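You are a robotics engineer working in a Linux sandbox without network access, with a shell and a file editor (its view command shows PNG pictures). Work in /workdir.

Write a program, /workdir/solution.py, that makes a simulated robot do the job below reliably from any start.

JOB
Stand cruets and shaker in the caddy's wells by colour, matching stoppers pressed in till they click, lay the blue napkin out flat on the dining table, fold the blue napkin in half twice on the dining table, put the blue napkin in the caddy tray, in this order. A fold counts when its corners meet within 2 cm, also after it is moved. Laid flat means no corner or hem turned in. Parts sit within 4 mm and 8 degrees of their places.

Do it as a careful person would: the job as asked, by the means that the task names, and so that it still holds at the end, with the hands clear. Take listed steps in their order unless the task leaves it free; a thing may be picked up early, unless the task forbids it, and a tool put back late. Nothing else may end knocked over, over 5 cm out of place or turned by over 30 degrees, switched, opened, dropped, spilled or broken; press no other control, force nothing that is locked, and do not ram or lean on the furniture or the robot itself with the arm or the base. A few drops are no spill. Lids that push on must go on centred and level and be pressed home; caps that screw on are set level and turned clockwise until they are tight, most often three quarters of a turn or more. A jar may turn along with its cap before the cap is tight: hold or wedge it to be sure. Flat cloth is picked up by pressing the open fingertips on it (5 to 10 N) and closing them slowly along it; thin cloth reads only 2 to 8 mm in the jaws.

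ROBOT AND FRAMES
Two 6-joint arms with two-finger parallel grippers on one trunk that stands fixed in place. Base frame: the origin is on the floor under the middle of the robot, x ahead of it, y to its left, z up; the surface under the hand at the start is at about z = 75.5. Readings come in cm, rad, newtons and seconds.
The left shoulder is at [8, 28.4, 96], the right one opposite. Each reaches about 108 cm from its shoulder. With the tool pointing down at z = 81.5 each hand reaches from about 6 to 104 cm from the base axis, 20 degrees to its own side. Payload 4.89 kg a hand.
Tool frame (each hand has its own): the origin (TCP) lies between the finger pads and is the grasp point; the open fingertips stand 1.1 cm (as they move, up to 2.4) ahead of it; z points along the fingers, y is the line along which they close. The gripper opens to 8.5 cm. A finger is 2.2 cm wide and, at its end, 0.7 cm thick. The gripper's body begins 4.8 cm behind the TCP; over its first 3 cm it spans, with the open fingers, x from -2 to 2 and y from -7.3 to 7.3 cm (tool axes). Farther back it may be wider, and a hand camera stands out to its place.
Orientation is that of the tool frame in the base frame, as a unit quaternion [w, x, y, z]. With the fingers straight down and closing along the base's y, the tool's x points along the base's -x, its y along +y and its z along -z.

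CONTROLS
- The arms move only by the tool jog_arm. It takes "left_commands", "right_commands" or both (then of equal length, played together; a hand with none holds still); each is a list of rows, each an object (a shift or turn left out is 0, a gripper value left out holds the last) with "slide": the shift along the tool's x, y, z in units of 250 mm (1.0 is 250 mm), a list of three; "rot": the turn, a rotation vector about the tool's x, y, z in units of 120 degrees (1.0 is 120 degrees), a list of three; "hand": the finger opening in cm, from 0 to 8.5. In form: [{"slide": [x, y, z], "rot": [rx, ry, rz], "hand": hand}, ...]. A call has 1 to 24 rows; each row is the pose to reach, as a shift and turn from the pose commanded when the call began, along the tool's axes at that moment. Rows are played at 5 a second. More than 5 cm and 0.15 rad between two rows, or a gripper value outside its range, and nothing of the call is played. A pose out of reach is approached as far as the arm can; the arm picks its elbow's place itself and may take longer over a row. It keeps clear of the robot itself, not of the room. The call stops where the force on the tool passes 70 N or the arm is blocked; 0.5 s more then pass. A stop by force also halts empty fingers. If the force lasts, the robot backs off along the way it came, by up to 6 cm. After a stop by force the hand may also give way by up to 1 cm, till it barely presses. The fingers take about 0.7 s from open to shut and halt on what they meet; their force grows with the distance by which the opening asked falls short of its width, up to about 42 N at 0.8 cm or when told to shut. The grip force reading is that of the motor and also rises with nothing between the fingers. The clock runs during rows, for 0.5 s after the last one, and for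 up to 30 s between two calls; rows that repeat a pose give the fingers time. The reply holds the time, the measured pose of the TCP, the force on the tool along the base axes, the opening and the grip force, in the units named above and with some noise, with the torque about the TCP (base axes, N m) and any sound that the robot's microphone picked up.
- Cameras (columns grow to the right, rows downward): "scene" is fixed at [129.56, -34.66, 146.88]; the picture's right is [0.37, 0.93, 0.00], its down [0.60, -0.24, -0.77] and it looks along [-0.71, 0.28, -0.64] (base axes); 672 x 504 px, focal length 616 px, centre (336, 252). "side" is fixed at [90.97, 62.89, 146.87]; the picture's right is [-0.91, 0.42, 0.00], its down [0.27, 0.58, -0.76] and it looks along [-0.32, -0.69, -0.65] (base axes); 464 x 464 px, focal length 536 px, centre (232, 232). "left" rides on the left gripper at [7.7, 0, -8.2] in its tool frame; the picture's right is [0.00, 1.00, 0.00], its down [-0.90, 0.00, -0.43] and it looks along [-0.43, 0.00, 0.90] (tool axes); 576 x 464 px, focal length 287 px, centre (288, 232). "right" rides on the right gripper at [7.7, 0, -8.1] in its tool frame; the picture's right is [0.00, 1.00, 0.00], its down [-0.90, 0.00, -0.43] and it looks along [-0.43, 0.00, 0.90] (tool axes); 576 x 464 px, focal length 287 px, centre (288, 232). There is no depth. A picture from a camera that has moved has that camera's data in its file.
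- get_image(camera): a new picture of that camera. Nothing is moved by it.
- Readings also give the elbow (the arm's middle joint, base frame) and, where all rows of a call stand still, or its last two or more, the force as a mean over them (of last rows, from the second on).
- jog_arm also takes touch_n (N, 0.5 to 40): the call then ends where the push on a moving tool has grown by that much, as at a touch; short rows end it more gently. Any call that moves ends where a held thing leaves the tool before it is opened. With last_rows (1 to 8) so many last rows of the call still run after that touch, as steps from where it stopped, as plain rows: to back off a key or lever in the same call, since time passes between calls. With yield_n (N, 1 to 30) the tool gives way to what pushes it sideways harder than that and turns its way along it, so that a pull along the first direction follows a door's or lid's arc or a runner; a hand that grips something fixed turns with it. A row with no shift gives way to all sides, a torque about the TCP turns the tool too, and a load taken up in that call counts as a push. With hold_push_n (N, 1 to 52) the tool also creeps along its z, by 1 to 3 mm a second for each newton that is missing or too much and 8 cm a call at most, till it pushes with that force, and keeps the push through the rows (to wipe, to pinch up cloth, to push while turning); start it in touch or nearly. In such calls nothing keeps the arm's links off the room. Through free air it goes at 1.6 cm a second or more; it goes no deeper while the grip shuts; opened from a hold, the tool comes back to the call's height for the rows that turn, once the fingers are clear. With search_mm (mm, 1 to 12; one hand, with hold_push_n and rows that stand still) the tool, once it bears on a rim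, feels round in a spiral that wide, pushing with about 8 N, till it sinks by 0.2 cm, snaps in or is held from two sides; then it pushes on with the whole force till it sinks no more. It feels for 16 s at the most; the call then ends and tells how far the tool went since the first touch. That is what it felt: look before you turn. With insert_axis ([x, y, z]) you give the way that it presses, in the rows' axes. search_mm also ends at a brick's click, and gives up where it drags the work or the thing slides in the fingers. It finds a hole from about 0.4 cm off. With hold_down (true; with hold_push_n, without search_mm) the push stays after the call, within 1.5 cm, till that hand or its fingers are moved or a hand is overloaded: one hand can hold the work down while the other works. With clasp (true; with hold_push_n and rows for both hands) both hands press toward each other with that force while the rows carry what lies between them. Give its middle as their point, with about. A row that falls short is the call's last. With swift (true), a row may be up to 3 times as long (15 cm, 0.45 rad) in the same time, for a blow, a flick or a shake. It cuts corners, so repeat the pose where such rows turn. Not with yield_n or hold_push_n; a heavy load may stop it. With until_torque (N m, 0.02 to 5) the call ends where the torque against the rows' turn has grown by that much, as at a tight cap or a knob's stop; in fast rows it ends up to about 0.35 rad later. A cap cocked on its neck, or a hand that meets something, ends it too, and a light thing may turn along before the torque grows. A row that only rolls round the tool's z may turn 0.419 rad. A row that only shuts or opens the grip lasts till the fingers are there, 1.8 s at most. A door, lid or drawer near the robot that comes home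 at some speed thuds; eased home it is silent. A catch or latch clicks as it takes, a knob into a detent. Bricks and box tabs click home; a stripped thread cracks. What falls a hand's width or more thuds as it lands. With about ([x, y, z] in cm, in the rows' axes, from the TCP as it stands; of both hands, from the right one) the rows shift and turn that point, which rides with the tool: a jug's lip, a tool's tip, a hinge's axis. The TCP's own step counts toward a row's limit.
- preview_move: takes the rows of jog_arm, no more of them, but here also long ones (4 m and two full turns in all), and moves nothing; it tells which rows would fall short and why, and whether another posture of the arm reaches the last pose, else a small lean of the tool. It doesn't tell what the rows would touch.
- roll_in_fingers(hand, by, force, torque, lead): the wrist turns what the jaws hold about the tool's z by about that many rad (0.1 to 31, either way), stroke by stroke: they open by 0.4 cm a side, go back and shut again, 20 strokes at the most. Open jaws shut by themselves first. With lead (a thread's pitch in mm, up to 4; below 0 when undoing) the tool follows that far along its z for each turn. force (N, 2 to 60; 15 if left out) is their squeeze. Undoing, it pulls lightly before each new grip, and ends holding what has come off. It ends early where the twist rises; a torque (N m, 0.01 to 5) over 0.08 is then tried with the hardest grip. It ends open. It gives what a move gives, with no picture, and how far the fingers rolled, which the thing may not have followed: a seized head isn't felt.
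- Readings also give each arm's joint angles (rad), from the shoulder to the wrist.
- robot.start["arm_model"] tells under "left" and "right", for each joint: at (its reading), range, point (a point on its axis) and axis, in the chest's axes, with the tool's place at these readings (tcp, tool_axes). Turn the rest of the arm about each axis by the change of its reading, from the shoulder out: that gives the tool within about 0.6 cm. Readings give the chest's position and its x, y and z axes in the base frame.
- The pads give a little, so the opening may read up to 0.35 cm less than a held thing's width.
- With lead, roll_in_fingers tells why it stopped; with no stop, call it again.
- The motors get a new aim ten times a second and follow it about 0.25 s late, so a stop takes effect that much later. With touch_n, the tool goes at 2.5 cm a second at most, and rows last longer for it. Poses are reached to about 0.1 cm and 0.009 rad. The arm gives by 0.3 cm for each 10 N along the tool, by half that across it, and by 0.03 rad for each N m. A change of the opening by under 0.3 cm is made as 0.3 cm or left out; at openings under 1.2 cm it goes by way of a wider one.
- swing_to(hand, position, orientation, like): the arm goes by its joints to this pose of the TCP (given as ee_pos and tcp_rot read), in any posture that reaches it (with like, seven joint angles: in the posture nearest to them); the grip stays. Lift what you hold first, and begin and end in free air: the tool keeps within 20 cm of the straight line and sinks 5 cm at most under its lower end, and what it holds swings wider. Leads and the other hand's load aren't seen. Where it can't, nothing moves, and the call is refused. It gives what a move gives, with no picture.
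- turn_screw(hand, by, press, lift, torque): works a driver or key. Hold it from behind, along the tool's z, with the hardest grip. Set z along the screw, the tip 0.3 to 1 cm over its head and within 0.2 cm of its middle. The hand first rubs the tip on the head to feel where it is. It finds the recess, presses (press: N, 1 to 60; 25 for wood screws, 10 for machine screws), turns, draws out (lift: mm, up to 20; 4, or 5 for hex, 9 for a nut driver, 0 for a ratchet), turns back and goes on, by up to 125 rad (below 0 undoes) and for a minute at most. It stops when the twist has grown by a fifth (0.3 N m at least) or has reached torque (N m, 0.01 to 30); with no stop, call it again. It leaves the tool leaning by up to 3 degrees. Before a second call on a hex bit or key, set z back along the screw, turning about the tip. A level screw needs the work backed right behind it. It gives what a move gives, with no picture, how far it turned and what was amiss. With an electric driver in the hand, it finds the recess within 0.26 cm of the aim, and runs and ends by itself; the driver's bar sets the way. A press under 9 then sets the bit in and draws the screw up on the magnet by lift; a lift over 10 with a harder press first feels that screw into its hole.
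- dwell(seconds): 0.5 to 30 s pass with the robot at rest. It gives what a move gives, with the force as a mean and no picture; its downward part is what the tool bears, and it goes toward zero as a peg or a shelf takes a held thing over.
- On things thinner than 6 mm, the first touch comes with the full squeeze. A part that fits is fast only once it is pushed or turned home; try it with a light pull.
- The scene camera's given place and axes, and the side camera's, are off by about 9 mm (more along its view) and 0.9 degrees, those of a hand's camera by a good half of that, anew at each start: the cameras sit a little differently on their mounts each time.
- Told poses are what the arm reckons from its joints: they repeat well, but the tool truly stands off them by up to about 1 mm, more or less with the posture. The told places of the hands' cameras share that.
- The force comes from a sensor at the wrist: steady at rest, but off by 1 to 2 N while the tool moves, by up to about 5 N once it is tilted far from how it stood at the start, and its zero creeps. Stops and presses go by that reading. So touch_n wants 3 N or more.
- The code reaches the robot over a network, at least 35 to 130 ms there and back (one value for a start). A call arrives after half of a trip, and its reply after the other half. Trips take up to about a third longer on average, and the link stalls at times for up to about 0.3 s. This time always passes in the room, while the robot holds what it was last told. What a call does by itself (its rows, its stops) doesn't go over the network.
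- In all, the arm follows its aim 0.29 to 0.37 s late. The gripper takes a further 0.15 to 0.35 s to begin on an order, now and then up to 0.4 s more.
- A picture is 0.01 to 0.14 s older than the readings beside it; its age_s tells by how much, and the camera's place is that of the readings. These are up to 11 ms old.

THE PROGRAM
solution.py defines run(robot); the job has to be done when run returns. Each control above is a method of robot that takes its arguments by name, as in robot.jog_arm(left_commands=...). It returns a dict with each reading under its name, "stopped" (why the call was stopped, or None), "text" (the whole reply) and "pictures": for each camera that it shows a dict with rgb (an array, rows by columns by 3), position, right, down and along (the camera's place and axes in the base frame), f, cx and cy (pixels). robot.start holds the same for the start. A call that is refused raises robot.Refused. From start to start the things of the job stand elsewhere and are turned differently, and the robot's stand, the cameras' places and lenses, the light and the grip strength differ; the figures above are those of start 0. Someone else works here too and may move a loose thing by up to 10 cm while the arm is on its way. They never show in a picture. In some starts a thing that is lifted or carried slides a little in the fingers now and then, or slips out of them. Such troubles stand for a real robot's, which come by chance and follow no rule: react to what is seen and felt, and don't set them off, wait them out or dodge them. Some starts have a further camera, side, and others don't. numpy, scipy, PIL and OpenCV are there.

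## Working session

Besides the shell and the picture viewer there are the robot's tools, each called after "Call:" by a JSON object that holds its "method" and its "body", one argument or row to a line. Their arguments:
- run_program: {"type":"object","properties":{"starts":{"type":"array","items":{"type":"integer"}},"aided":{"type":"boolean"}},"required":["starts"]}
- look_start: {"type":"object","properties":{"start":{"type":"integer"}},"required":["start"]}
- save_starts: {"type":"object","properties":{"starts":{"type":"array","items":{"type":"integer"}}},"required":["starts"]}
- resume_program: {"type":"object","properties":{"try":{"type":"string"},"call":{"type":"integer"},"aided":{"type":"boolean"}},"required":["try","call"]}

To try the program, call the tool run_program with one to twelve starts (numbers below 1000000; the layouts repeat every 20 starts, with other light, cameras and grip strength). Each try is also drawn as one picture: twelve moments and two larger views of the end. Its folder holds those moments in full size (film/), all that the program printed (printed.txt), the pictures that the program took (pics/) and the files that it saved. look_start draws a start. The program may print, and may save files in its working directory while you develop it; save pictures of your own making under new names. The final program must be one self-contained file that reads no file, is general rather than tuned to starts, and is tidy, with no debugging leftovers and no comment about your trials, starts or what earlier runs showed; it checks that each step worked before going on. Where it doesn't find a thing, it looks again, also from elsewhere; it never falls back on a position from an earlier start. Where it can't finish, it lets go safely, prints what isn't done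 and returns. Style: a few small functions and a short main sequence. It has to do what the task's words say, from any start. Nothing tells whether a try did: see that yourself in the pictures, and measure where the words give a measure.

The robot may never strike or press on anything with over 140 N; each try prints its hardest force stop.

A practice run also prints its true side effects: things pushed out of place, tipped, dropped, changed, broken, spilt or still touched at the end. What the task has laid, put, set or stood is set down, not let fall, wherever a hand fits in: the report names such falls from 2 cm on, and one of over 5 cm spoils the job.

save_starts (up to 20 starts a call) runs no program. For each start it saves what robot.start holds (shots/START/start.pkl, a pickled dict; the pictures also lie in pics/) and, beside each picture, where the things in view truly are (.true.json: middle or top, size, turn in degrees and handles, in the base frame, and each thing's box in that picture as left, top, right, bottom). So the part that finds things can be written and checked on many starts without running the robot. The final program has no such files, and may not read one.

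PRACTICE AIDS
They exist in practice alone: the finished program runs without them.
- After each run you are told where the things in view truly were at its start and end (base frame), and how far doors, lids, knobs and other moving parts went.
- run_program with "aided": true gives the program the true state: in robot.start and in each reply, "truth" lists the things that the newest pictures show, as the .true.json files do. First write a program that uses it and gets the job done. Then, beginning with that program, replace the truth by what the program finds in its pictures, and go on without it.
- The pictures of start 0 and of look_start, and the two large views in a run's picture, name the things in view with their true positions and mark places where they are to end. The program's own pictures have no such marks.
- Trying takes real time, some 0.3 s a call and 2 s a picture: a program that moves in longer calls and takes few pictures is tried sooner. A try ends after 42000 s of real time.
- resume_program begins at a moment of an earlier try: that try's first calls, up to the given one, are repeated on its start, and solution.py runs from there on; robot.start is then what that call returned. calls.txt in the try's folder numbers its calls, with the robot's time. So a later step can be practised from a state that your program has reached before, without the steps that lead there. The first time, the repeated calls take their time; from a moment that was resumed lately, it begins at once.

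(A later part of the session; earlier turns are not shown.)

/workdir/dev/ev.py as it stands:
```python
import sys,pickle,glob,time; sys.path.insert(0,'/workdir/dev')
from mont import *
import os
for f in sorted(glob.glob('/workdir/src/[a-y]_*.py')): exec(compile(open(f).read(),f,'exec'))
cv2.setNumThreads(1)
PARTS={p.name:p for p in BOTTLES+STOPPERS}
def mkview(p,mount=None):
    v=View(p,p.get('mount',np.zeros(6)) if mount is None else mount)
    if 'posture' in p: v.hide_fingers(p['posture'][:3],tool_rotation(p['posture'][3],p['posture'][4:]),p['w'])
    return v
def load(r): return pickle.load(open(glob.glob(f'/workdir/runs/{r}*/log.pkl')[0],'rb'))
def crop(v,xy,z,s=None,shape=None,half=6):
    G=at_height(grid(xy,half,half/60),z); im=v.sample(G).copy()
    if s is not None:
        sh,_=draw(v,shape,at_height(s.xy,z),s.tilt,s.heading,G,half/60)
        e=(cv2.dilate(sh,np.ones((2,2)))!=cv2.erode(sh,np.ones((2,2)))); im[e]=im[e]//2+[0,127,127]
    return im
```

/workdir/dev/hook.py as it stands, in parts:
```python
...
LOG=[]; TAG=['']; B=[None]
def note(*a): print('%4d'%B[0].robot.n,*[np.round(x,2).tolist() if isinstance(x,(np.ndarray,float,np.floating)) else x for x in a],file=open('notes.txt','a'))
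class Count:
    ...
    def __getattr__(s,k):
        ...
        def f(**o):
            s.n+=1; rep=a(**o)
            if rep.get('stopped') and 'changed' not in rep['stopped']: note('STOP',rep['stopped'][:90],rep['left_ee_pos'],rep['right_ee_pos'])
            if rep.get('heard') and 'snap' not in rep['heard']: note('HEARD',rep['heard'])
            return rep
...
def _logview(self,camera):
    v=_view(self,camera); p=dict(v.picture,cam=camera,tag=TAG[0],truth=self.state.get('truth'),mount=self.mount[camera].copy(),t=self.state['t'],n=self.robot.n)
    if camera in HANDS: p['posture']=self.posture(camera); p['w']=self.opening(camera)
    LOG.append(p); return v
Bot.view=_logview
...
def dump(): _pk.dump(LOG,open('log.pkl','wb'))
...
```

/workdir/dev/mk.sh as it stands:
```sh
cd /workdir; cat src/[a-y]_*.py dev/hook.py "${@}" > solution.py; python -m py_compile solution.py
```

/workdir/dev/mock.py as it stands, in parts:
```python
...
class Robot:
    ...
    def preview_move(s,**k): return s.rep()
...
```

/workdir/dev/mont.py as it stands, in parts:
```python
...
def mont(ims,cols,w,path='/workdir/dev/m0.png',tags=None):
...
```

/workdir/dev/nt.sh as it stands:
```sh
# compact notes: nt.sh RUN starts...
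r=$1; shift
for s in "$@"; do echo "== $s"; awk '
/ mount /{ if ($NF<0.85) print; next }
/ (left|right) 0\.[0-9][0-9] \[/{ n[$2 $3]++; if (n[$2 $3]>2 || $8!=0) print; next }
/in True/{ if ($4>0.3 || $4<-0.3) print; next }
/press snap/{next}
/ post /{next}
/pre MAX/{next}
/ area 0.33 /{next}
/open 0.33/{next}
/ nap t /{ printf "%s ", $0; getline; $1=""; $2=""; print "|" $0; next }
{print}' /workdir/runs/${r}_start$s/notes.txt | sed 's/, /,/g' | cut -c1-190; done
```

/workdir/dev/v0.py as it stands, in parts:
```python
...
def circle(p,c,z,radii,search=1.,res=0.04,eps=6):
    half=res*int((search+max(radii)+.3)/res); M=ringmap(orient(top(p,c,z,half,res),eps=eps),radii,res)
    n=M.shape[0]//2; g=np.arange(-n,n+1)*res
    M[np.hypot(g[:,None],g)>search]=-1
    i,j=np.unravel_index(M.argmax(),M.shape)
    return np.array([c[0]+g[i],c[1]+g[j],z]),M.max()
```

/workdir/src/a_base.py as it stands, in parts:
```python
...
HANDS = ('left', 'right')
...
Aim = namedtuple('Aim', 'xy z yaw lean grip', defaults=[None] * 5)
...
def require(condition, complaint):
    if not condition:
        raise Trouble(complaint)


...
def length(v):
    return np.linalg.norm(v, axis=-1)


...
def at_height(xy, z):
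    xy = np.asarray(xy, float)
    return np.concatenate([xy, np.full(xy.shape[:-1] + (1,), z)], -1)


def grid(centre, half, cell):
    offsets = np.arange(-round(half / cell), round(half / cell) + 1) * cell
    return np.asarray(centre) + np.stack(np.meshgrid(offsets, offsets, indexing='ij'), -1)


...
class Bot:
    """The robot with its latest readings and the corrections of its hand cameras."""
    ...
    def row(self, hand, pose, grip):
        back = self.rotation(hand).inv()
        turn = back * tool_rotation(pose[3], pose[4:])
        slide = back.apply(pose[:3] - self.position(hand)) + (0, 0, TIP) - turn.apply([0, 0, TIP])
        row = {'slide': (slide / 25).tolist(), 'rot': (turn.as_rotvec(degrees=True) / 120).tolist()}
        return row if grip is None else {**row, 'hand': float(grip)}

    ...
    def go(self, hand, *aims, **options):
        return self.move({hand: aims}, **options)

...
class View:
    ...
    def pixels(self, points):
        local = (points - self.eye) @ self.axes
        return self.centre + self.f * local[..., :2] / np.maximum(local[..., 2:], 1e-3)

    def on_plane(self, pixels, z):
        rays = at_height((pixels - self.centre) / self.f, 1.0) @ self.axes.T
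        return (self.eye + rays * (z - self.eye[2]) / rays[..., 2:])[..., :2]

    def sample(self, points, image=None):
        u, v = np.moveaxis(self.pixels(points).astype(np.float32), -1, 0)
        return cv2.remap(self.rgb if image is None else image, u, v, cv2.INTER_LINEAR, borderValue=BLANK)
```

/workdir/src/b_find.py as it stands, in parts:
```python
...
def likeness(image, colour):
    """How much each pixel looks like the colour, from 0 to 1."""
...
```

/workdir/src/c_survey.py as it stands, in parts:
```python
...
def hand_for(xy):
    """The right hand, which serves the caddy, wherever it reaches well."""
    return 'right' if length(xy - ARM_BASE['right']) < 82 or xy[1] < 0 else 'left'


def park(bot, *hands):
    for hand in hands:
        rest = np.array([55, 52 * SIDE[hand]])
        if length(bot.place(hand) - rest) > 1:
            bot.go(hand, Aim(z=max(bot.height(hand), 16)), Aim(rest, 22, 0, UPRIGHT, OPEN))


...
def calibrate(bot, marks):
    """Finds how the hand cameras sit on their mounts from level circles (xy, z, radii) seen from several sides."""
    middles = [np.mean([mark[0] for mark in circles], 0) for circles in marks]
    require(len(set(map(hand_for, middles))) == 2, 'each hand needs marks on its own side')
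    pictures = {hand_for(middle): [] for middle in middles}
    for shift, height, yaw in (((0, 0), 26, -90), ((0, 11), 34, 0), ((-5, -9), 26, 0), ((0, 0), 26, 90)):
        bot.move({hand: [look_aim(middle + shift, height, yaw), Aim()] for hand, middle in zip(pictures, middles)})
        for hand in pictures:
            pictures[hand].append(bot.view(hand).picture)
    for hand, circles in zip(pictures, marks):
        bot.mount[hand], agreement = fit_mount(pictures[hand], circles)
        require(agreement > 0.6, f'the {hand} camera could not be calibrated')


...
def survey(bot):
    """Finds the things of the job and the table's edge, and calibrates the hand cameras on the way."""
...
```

```bash
cd /workdir && sh dev/nt.sh 037 6 | cut -c1-150 | head -64; tail -12 runs/037_start3/notes.txt;  tail -5 runs/037_start2/notes.txt
```

```text
== 6
  87 survey t 154.1 edge 42.43 [62.26,-36.9] 2.0 [64.94,25.67] [24.66,20.01] greenredwhiteblack
 291    gather [('l',[67.0,10.0],0.15),('r',[75.0,-6.0],0.21)]
 292 STOP stopped in row 19 (left hand): the held thing left the tool; the commanded pose is now the [50.6,3.27,108.54] [50.65,-15.71,108.69]
 292 TROUBLE stopped in row 19 (left hand): the held thing left the tool; the commanded pose is now the measured one
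 303 nap t 654 area 0.2 flaw 15.34 [14.16,17.89] [67.17,-7.41] |  MAX 17.5 [[-8.2,0.3],[-4.5,-2.3],[9.2,1.1],[3.7,1.0]] x 23.42 top 81.4
 306    gather [('r',[67.0,-1.0],0.21)]
 317 nap t 693 area 0.39 flaw 11.34 [24.14,18.16] [59.02,-10.85] |  R [11.97,-13.4,0.1,10.47,-7.8,1.8] L [6.77,-5.6,0.1,26.07,0.7,0.1]
 321    gather [('l',[66.0,-3.0],0.21),('r',[56.0,-17.0],0.4)]
 324 STOP stopped in row 5 (left hand): the held thing left the tool; the commanded pose is now the  [50.82,4.51,108.56] [50.8,-16.53,108.69]
 324 TROUBLE stopped in row 5 (left hand): the held thing left the tool; the commanded pose is now the measured one
 335 nap t 742 area 0.16 flaw 20.33 [19.03,9.17] [67.61,-4.64] |  MAX 10.3 [[4.6,3.2],[0.9,1.1],[-1.1,-2.5],[-4.3,-1.9]] x 23.6 top 81.0
 338    gather [('r',[61.0,-7.0],0.51)]
 348 nap t 782 area 0.26 flaw 16.42 [13.08,21.96] [55.8,-12.18] |  MAX 15.7 [[3.6,5.8],[6.7,0.8],[-1.3,-4.9],[-8.8,-1.7]] x 10.52 top 80.1
 352    gather [('l',[58.0,-5.0],0.21),('r',[53.0,-19.0],0.4)]
 366 nap t 828 area 0.29 flaw 14.13 [15.37,20.27] [52.88,-6.67] |  R [7.57,-14.0,1.1,1.67,-8.7,0.1] L [21.67,-1.7,0.3,13.27,-1.5,0.1]
 369    gather [('r',[48.0,-10.0],0.29)]
 379 nap t 870 area 0.39 flaw 14.14 [31.27,15.36] [59.81,-10.47] |  R [5.77,-21.2,0.1,24.07,-10.7,0.2] L [26.87,-1.8,0.1,18.07,1.0,0.7]
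 383    gather [('l',[61.0,-2.0],0.32),('r',[50.0,-19.0],0.21)]
 397 nap t 919 area 0.43 flaw 10.74 [18.76,30.17] [57.65,-4.97] |  open 0.44 diag 18.4 28.94
 401    gather [('l',[61.0,3.0],0.51),('r',[51.0,-17.0],0.29)]
 415 nap t 972 area 0.43 flaw 7.15 [22.78,25.34] [70.2,-4.41] |  R [32.27,-19.1,0.1,16.47,-4.3,0.3] L [21.47,1.9,0.6,25.67,8.1,0.1]
 419    gather [('l',[74.0,3.0],0.29),('r',[72.0,-16.0],0.4)]
 433 nap t 1023 area 0.45 flaw 9.76 [19.74,29.18] [67.31,-5.27] |  R [34.77,-18.5,0.1,16.87,-6.8,0.2] L [21.37,1.2,0.7,22.07,7.6,0.1]
 437    gather [('l',[74.0,4.0],0.8),('r',[75.0,-16.0],0.29)]
 451 nap t 1074 area 0.43 flaw 9.84 [19.66,25.16] [68.59,-6.85] |  open 0.43 diag 15.26 26.04
 455    gather [('l',[65.0,3.0],0.4),('r',[73.0,-16.0],0.32)]
 473    gather [('l',[63.0,-4.0],0.65),('r',[74.0,-15.0],0.32)]
 482 TROUBLE the napkin does not lie flat
 491 nap t 1182 area 0.45 flaw 7.71 [21.79,25.8] [59.68,-7.84] |  open 0.45 diag 13.98 27.33
 495    gather [('l',[52.0,3.0],0.32),('r',[52.0,-17.0],0.32)]
 509 nap t 1230 area 0.49 flaw 7.93 [21.57,25.38] [58.87,-6.18] |  open 0.49 diag 18.37 27.96
 513    gather [('l',[52.0,2.0],0.36),('r',[52.0,-16.0],0.36)]
 527 nap t 1280 area 0.47 flaw 8.6 [20.9,25.51] [57.91,-7.98] |  open 0.47 diag 16.64 27.85
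 531    gather [('l',[53.0,2.0],0.15),('r',[65.0,-13.0],0.21)]
 545 nap t 1328 area 0.34 flaw 11.98 [17.52,28.79] [67.42,-5.86] |  R [34.97,-17.9,0.1,20.17,-12.1,0.1] L [23.77,-3.5,1.7,24.67,6.1,1.0]
 549    gather [('l',[72.0,3.0],0.21),('r',[74.0,-17.0],0.21)]
 563 nap t 1383 area 0.46 flaw 11.01 [18.49,33.66] [66.57,-4.13] |  open 0.45 diag 31.49 12.76
 567    gather [('l',[67.0,9.0],0.0),('r',[61.0,-6.0],0.15)]
 574 nap t 1412 area 0.5 flaw 9.91 [19.59,33.92] [65.07,-0.89] |  open 0.49 diag 33.2 12.86
 578    gather [('l',[59.0,-2.0],0.21),('r',[72.0,-14.0],0.29)]
 592 nap t 1462 area 0.76 flaw 3.45 [29.12,27.26] [60.28,-2.58] |  open 0.75 diag 37.17 30.13
 596    gather [('l',[50.0,5.0],0.29),('r',[51.0,-15.0],0.29)]
 610 nap t 1511 area 0.8 flaw 2.07 [27.74,27.62] [61.2,-5.83] |  open 0.78 diag 32.92 32.36
 614    gather [('l',[51.0,3.0],0.25),('r',[52.0,-16.0],0.32)]
 628 nap t 1562 area 0.79 flaw 2.59 [26.91,28.16] [60.65,-5.51] |  open 0.78 diag 34.52 31.98
 632    gather [('l',[51.0,3.0],0.21),('r',[51.0,-16.0],0.44)]
 641 TROUBLE the napkin does not lie flat
 650 nap t 1616 area 0.83 flaw 3.19 [28.35,28.29] [60.96,-5.46] |  open 0.81 diag 35.16 32.6
 654    gather [('l',[50.0,3.0],0.32),('r',[51.0,-15.0],0.4)]
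 668 nap t 1666 area 0.83 flaw 2.99 [28.52,28.6] [60.63,-8.02] |  open 0.81 diag 33.75 32.41
 672    gather [('l',[52.0,1.0],0.29),('r',[51.0,-16.0],0.32)]
 686 nap t 1715 area 0.81 flaw 3.15 [27.99,28.54] [61.11,-8.28] |  open 0.8 diag 33.24 34.86
 690    gather [('l',[52.0,2.0],0.25),('r',[52.0,-16.0],0.36)]
 704 nap t 1765 area 0.78 flaw 3.67 [26.98,29.31] [59.39,-5.89] |  open 0.76 diag 32.57 32.74
 708    gather [('l',[69.0,4.0],0.29),('r',[69.0,-15.0],0.25)]
 722 nap t 1817 area 0.89 flaw 3.64 [29.37,29.21] [63.05,-6.78] |  open 0.88 diag 38.2 31.82
 737 nap t 1858 area 0.9 flaw 2.64 [28.87,29.57] [61.5,-6.07] |  open 0.89 diag 36.46 35.09
 752 nap t 1896 area 0.96 flaw 2.6 [29.62,29.89] [61.33,-5.67] |  open 0.95 diag 39.77 35.97
 756    gather [('l',[49.0,5.0],0.25),('r',[51.0,-19.0],0.0)]
 763 nap t 1931 area 0.94 flaw 2.2 [29.54,29.36] [60.48,-5.49] |  open 0.92 diag 36.94 35.97
 778 nap t 1970 area 0.88 flaw 2.52 [28.8,29.7] [62.87,-3.53] |  open 0.88 diag 38.49 35.33
 793 nap t 2009 area 0.94 flaw 2.06 [29.12,30.16] [62.71,-3.13] |  open 0.93 diag 39.84 37.09
 808 nap t 2047 area 0.96 flaw 1.68 [29.37,29.92] [62.88,-2.48] |  open 0.95 diag 39.82 37.87
 154 vinegar cruet right 0.61 [63.43, -19.77] 0 0 ([0.03, -0.07], 0)
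 162    in True 0.02 [-0.04, -0.03] 
 169 sesame shaker left 0.27 [65.8, 31.33] 0 0 ([0.0, -0.07], 0)
 182 sesame shaker right 0.35 [63.33, -19.81] 0 0 ([-0.07, -0.01], 0)
 190    in True 0.48 [0.03, -0.04] 
 197 white stopper left 0.65 [56.43, 23.17] 0 0 ([0.03, -0.03], 0)
 210 white stopper right 0.75 [63.39, -19.74] 0 0 ([0.09, -0.04], 0)
 220    in True 0.09 [0.01, -0.01] 
 222    press snap
 229 red stopper left 0.57 [57.49, 28.5] 0 0 ([-0.11, -0.1], 0)
 242 red stopper right 0.63 [63.53, -19.6] 0 0 ([-0.07, -0.1], 0)
 357 TROUBLE the red stopper was not found
 250    in True 0.12 [-0.02, 0.03] 
 254    press snap
 261 black stopper left 0.53 [67.23, 32.86] 0 0 ([0.03, 0.06], 0)
 264 TROUBLE the black stopper is not in the fingers
 328 TROUBLE the black stopper was not found
```

View /workdir/runs/037_start3/film.png

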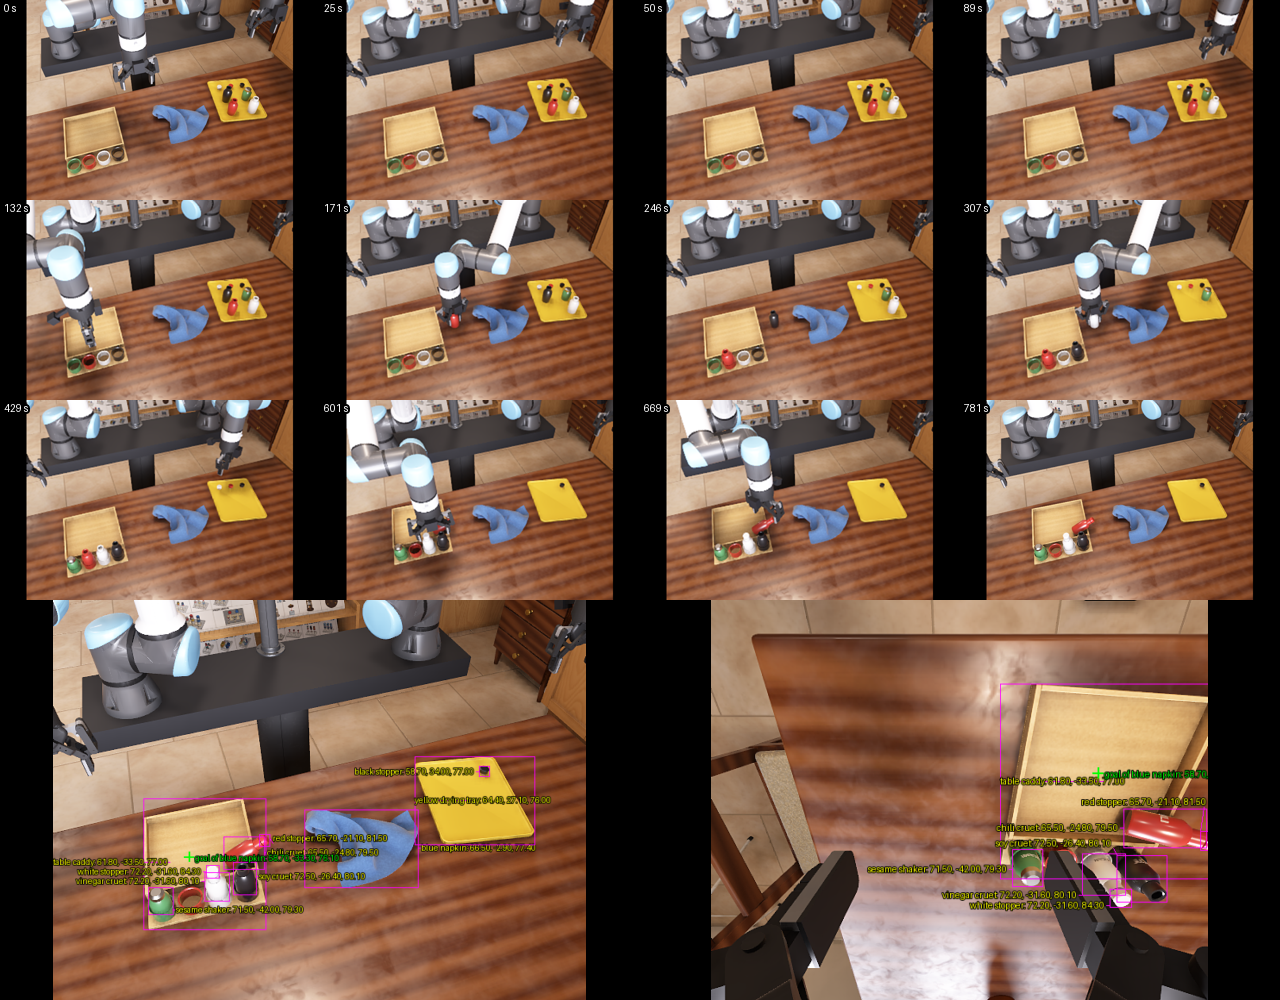

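View /workdir/runs/037_start15/film.png

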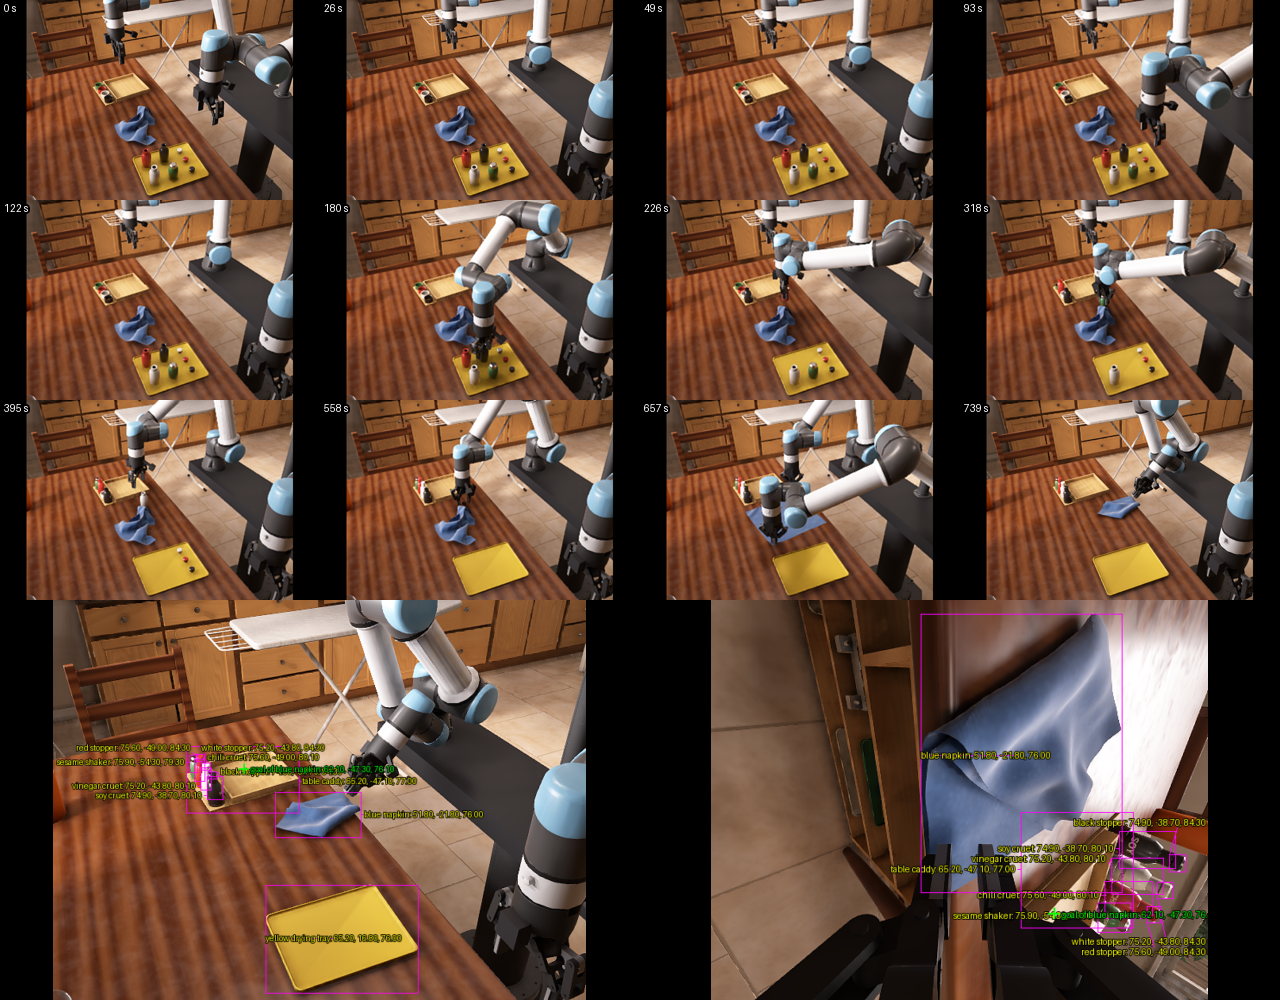

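```bash
cd /workdir && sed -n 4,11p runs/037_start3/notes.txt; sed -n 242,262p runs/037_start3/calls.txt | tr '\n' ';'; echo; sed -n 305,313p runs/037_start15/calls.txt | tr '\n' ';'; which gcc g++ cc clang; python -c "import numba" ; python -c "import mujoco"; python - <<'EOF'
import pickle,numpy as np
s=pickle.load(open('shots/0/start.pkl','rb'))
for h in('left','right'):
    m=s['arm_model'][h]; print(h, [ (np.round(j['range'],2).tolist(),np.round(j['point'],1).tolist(),np.round(j['axis'],2).tolist()) for j in m['joints']] if 'joints' in m else m)
EOF
```

```text
  85 chili cruet left 0.42 [71.18, 20.99] 0 0 ([-0.12, -0.01], 0)
  98 chili cruet right 0.54 [63.41, -19.71] 0 0 ([-0.09, -0.11], 0)
 106    in True 0.05 [-0.01, 0.07] 
 113 soy cruet left 0.33 [63.83, 22.53] 0 0 ([-0.07, -0.07], 0)
 126 soy cruet right 0.32 [63.41, -19.73] 0 0 ([-0.09, -0.03], 0)
 134    in True -0.03 [-0.03, -0.01] 
 141 vinegar cruet left 0.50 [73.09, 29.78] 0 0 ([-0.11, -0.02], 0)
 154 vinegar cruet right 0.61 [63.43, -19.77] 0 0 ([0.03, -0.07], 0)
242 538.7 s get_image;243 543.1 s jog_arm;244 548.0 s jog_arm;245 550.3 s jog_arm;246 555.5 s jog_arm;247 555.6 s get_image;248 558.8 s dwell;249 558.9 s get_image;250 564.4 s jog_arm;251 564.5 s get_image;252 567.7 s dwell;253 567.9 s get_image;254 569.5 s get_image;255 574.1 s jog_arm;256 575.3 s jog_arm;257 576.8 s jog_arm;258 578.0 s jog_arm;259 580.4 s jog_arm;260 580.5 s get_image;261 584.4 s jog_arm;262 584.5 s get_image;
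305 720.7 s jog_arm;306 723.5 s jog_arm;307 723.5 s get_image;308 729.1 s jog_arm;309 730.4 s jog_arm;310 732.0 s jog_arm;311 733.0 s jog_arm;312 738.5 s jog_arm;313 739.5 s jog_arm;left {'at': [-0.14835, 0.1028, 0.0, 1.74376, 1.84656, 1.57062, -0.14853], 'range': [[-2.96706, 2.96706], [-1.65806, 1.95477], [0.0, 0.0], [0.03491, 2.86234], [-1.15192, 4.76475], [-2.96706, 2.96706], [-3.05433, 3.05433]], 'point': [[6.0, 42.0, 0.0], [8.04, 28.35, 0.0], [8.04, 28.35, 0.0], [10.42, 41.95, 42.28], [47.72, 47.52, 31.61], [49.6, 34.96, 31.61], [59.49, 36.44, 21.61]], 'axis': [[0.0, 0.0, -1.0], [-0.1477, 0.989, 0.0], [0.0, 0.0, 0.0], [-0.1477, 0.989, 0.0], [0.1477, -0.989, 0.0], [0.989, 0.1477, 0.0001], [-0.0001, 0.0002, 1.0]], 'slides': [False, False, False, False, False, False, False], 'tcp': [59.49, 36.44, 7.4], 'tool_axes': [[-1.0, 0.0002, -0.0001], [0.0002, 1.0, -0.0002], [0.0001, -0.0002, -1.0]]}
right {'at': [0.18047, 0.3002, 0.0, 1.3837, 1.6832, 1.56957, 0.18117], 'range': [[-2.96706, 2.96706], [-1.65806, 1.95477], [0.0, 0.0], [0.03491, 2.86234], [-1.15192, 4.76475], [-2.96706, 2.96706], [-3.05433, 3.05433]], 'point': [[6.0, -42.0, 0.0], [3.52, -28.42, 0.0], [3.52, -28.42, 0.0], [18.24, -39.06, 40.6], [56.56, -32.06, 36.17], [54.28, -19.57, 36.17], [64.1, -17.76, 26.16]], 'axis': [[0.0, 0.0, 1.0], [-0.1795, 0.9838, 0.0], [0.0, 0.0, 0.0], [-0.1795, 0.9838, 0.0], [0.1795, -0.9838, 0.0], [-0.9838, -0.1795, 0.0008], [-0.001, 0.0011, -1.0]], 'slides': [False, False, False, False, False, False, False], 'tcp': [64.09, -17.75, 11.96], 'tool_axes': [[-1.0, 0.0007, 0.001], [0.0007, 1.0, 0.0011], [-0.001, 0.0011, -1.0]]}which: no gcc in (/usr/local/sbin:/usr/local/bin:/usr/sbin:/usr/bin:/sbin:/bin)
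which: no g++ in (/usr/local/sbin:/usr/local/bin:/usr/sbin:/usr/bin:/sbin:/bin)
which: no cc in (/usr/local/sbin:/usr/local/bin:/usr/sbin:/usr/bin:/sbin:/bin)
which: no clang in (/usr/local/sbin:/usr/local/bin:/usr/sbin:/usr/bin:/sbin:/bin)
Traceback (most recent call last):
  File "<string>", line 1, in <module>
    import numba
ModuleNotFoundError: No module named 'numba'
```

```bash
cd /workdir && rm -f runs/0[0-2]*/log.pkl; python - <<'EOF'
def sub(f,a,b,n=1):
    s=open(f).read(); assert s.count(a)>=1,(f,a); open(f,'w').write(s.replace(a,b) if n==0 else s.replace(a,b,n))
sub('dev/hook.py',"    LOG.append(p); return v","    p['rgb']=cv2.imencode('.jpg',p['rgb'][...,::-1],[cv2.IMWRITE_JPEG_QUALITY,96,cv2.IMWRITE_JPEG_SAMPLING_FACTOR,cv2.IMWRITE_JPEG_SAMPLING_FACTOR_444])[1].tobytes()\n    LOG.append(p); return v")
sub('dev/hook.py',"if rep.get('heard') and 'snap' not in rep['heard']: note('HEARD',rep['heard'])","if rep.get('heard'): note('HEARD',rep['heard'])")
sub('dev/hook.py',"'changed' not in rep['stopped']:","'changed' not in rep['stopped'] and 'it sank' not in rep['stopped']:")
sub('dev/nt.sh',"/press snap/{next}","/press snap/{next}\n/HEARD snap/{next}")
sub('dev/ev.py',"def load(r): return pickle.load(open(glob.glob(f'/workdir/runs/{r}*/log.pkl')[0],'rb'))","""def load(r):
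    L=pickle.load(open(f'/workdir/runs/{r}/log.pkl','rb'))
    for p in L:
        if isinstance(p['rgb'],bytes): p['rgb']=cv2.imdecode(np.frombuffer(p['rgb'],np.uint8),1)[...,::-1].copy()
    return L
def runs(r): return sorted((f.split('/')[-2] for x in r.split(',') for f in glob.glob(f'/workdir/runs/{x}*/log.pkl')),key=lambda f:int(f.split('start')[1]))
def tr(p,n): return next((t for t in p['truth'] or [] if t['name']==n),None)""")
sub('src/c_survey.py',"""    middles = [np.mean([mark[0] for mark in circles], 0) for circles in marks]
    require(len(set(map(hand_for, middles))) == 2, 'each hand needs marks on its own side')
    pictures = {hand_for(middle): [] for middle in middles}
""","""    marks = sorted(marks, key=lambda circles: -circles[0][0][1])
    middles = [np.mean([mark[0] for mark in circles], 0) for circles in marks]
    pictures = {hand: [] for hand in HANDS}
""")
EOF
cat > dev/sh.py <<'EOF'
from ev import *
# usage: sh.py run tags(comma; tag or cam:tag, #k) width [half] [cols]
run,tags,w=sys.argv[1],sys.argv[2].split(','),int(sys.argv[3]); half=float(sys.argv[4]) if len(sys.argv)>4 else 20
ims=[];T=[]
for f in runs(run):
    L=load(f)
    for tg in tags:
        k=-1
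        if '#' in tg: tg,k=tg.split('#'); k=k if k=='*' else int(k)
        P=[p for p in L if tg in(p['tag'],p['cam']+':'+p['tag'])]
        if k!='*' and (not P or k>=len(P)): ims.append(np.zeros((300,300,3))); T.append(''); continue
        for p in (P if k=='*' else [P[k]]):
            v=mkview(p); t=tr(p,'blue napkin')
            if t: c=np.array(t['centre'])-(0,0,75.5)
            else:
                m=likeness(v.masked,'blue')>.5; c=at_height(v.on_plane(np.median(np.argwhere(m),0)[::-1],.5),.5) if m.any() else np.array([65,0,.5])
            if p['cam'] in HANDS and p['posture'][2]>10:
                im=v.sample(at_height(grid(c[:2],half,half/200)[::-1,::-1],.3))
                for q in (t or {}).get('own_corners',[]):
                    u=200-(v.on_plane(v.pixels(np.array(q)-(0,0,75.5)),.3)-c[:2])*200/half; cv2.circle(im,(int(u[1]),int(u[0])),5,(255,255,0),1)
            elif p['cam'] in HANDS: im=v.rgb[:,56:520]
            else: im=cv2.getRectSubPix(v.rgb,(int(2*half*v.f/length(c-v.eye)),)*2,tuple(map(float,v.pixels(c))))
            ims.append(im); T.append(f.split('start')[1]+' '+tg+' %d'%p['n'])
ims[0]=cv2.resize(ims[0],(300,300))
mont(ims,int(sys.argv[5]) if len(sys.argv)>5 else len(tags) if len(tags)>3 else len(tags)*(8//len(tags) if len(tags)>1 else 6),w,tags=T)
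EOF
cat > dev/x_survey.py <<'EOF'
LOOKOUTS=LOOKOUTS[[0]]*0+(66,10)
def run(robot):
    bot=Bot(robot)
    try:
        try: table=survey(bot)
        except Trouble: return
        if table.edge>44: return
        park(bot,'left'); bot.go('right',Aim((50,-15),15,90))
        for yaw in (90,-90):
          for y in (-18,-21,-24,-27,-30,-33):
            out=[]
            for x,z,l in ((42.4,-1.6,42),(40.4,10,42),(42.4,.7,42),(40.4,1.5,42),(38.4,1.5,42),(39.8,1.5,32)):
                rows=[bot.row('right',np.array(p,float),None) for p in ((50,-15,15,0,0,0),(50,y,10,yaw,-l,0),(x,y,z,yaw,-l,0))]
                out.append(bot.robot.preview_move(right_commands=rows)['text'][:150])
            note(yaw,y,out)
    finally: dump()
EOF
sh dev/mk.sh dev/x_survey.py
```

```text
(no output)
```

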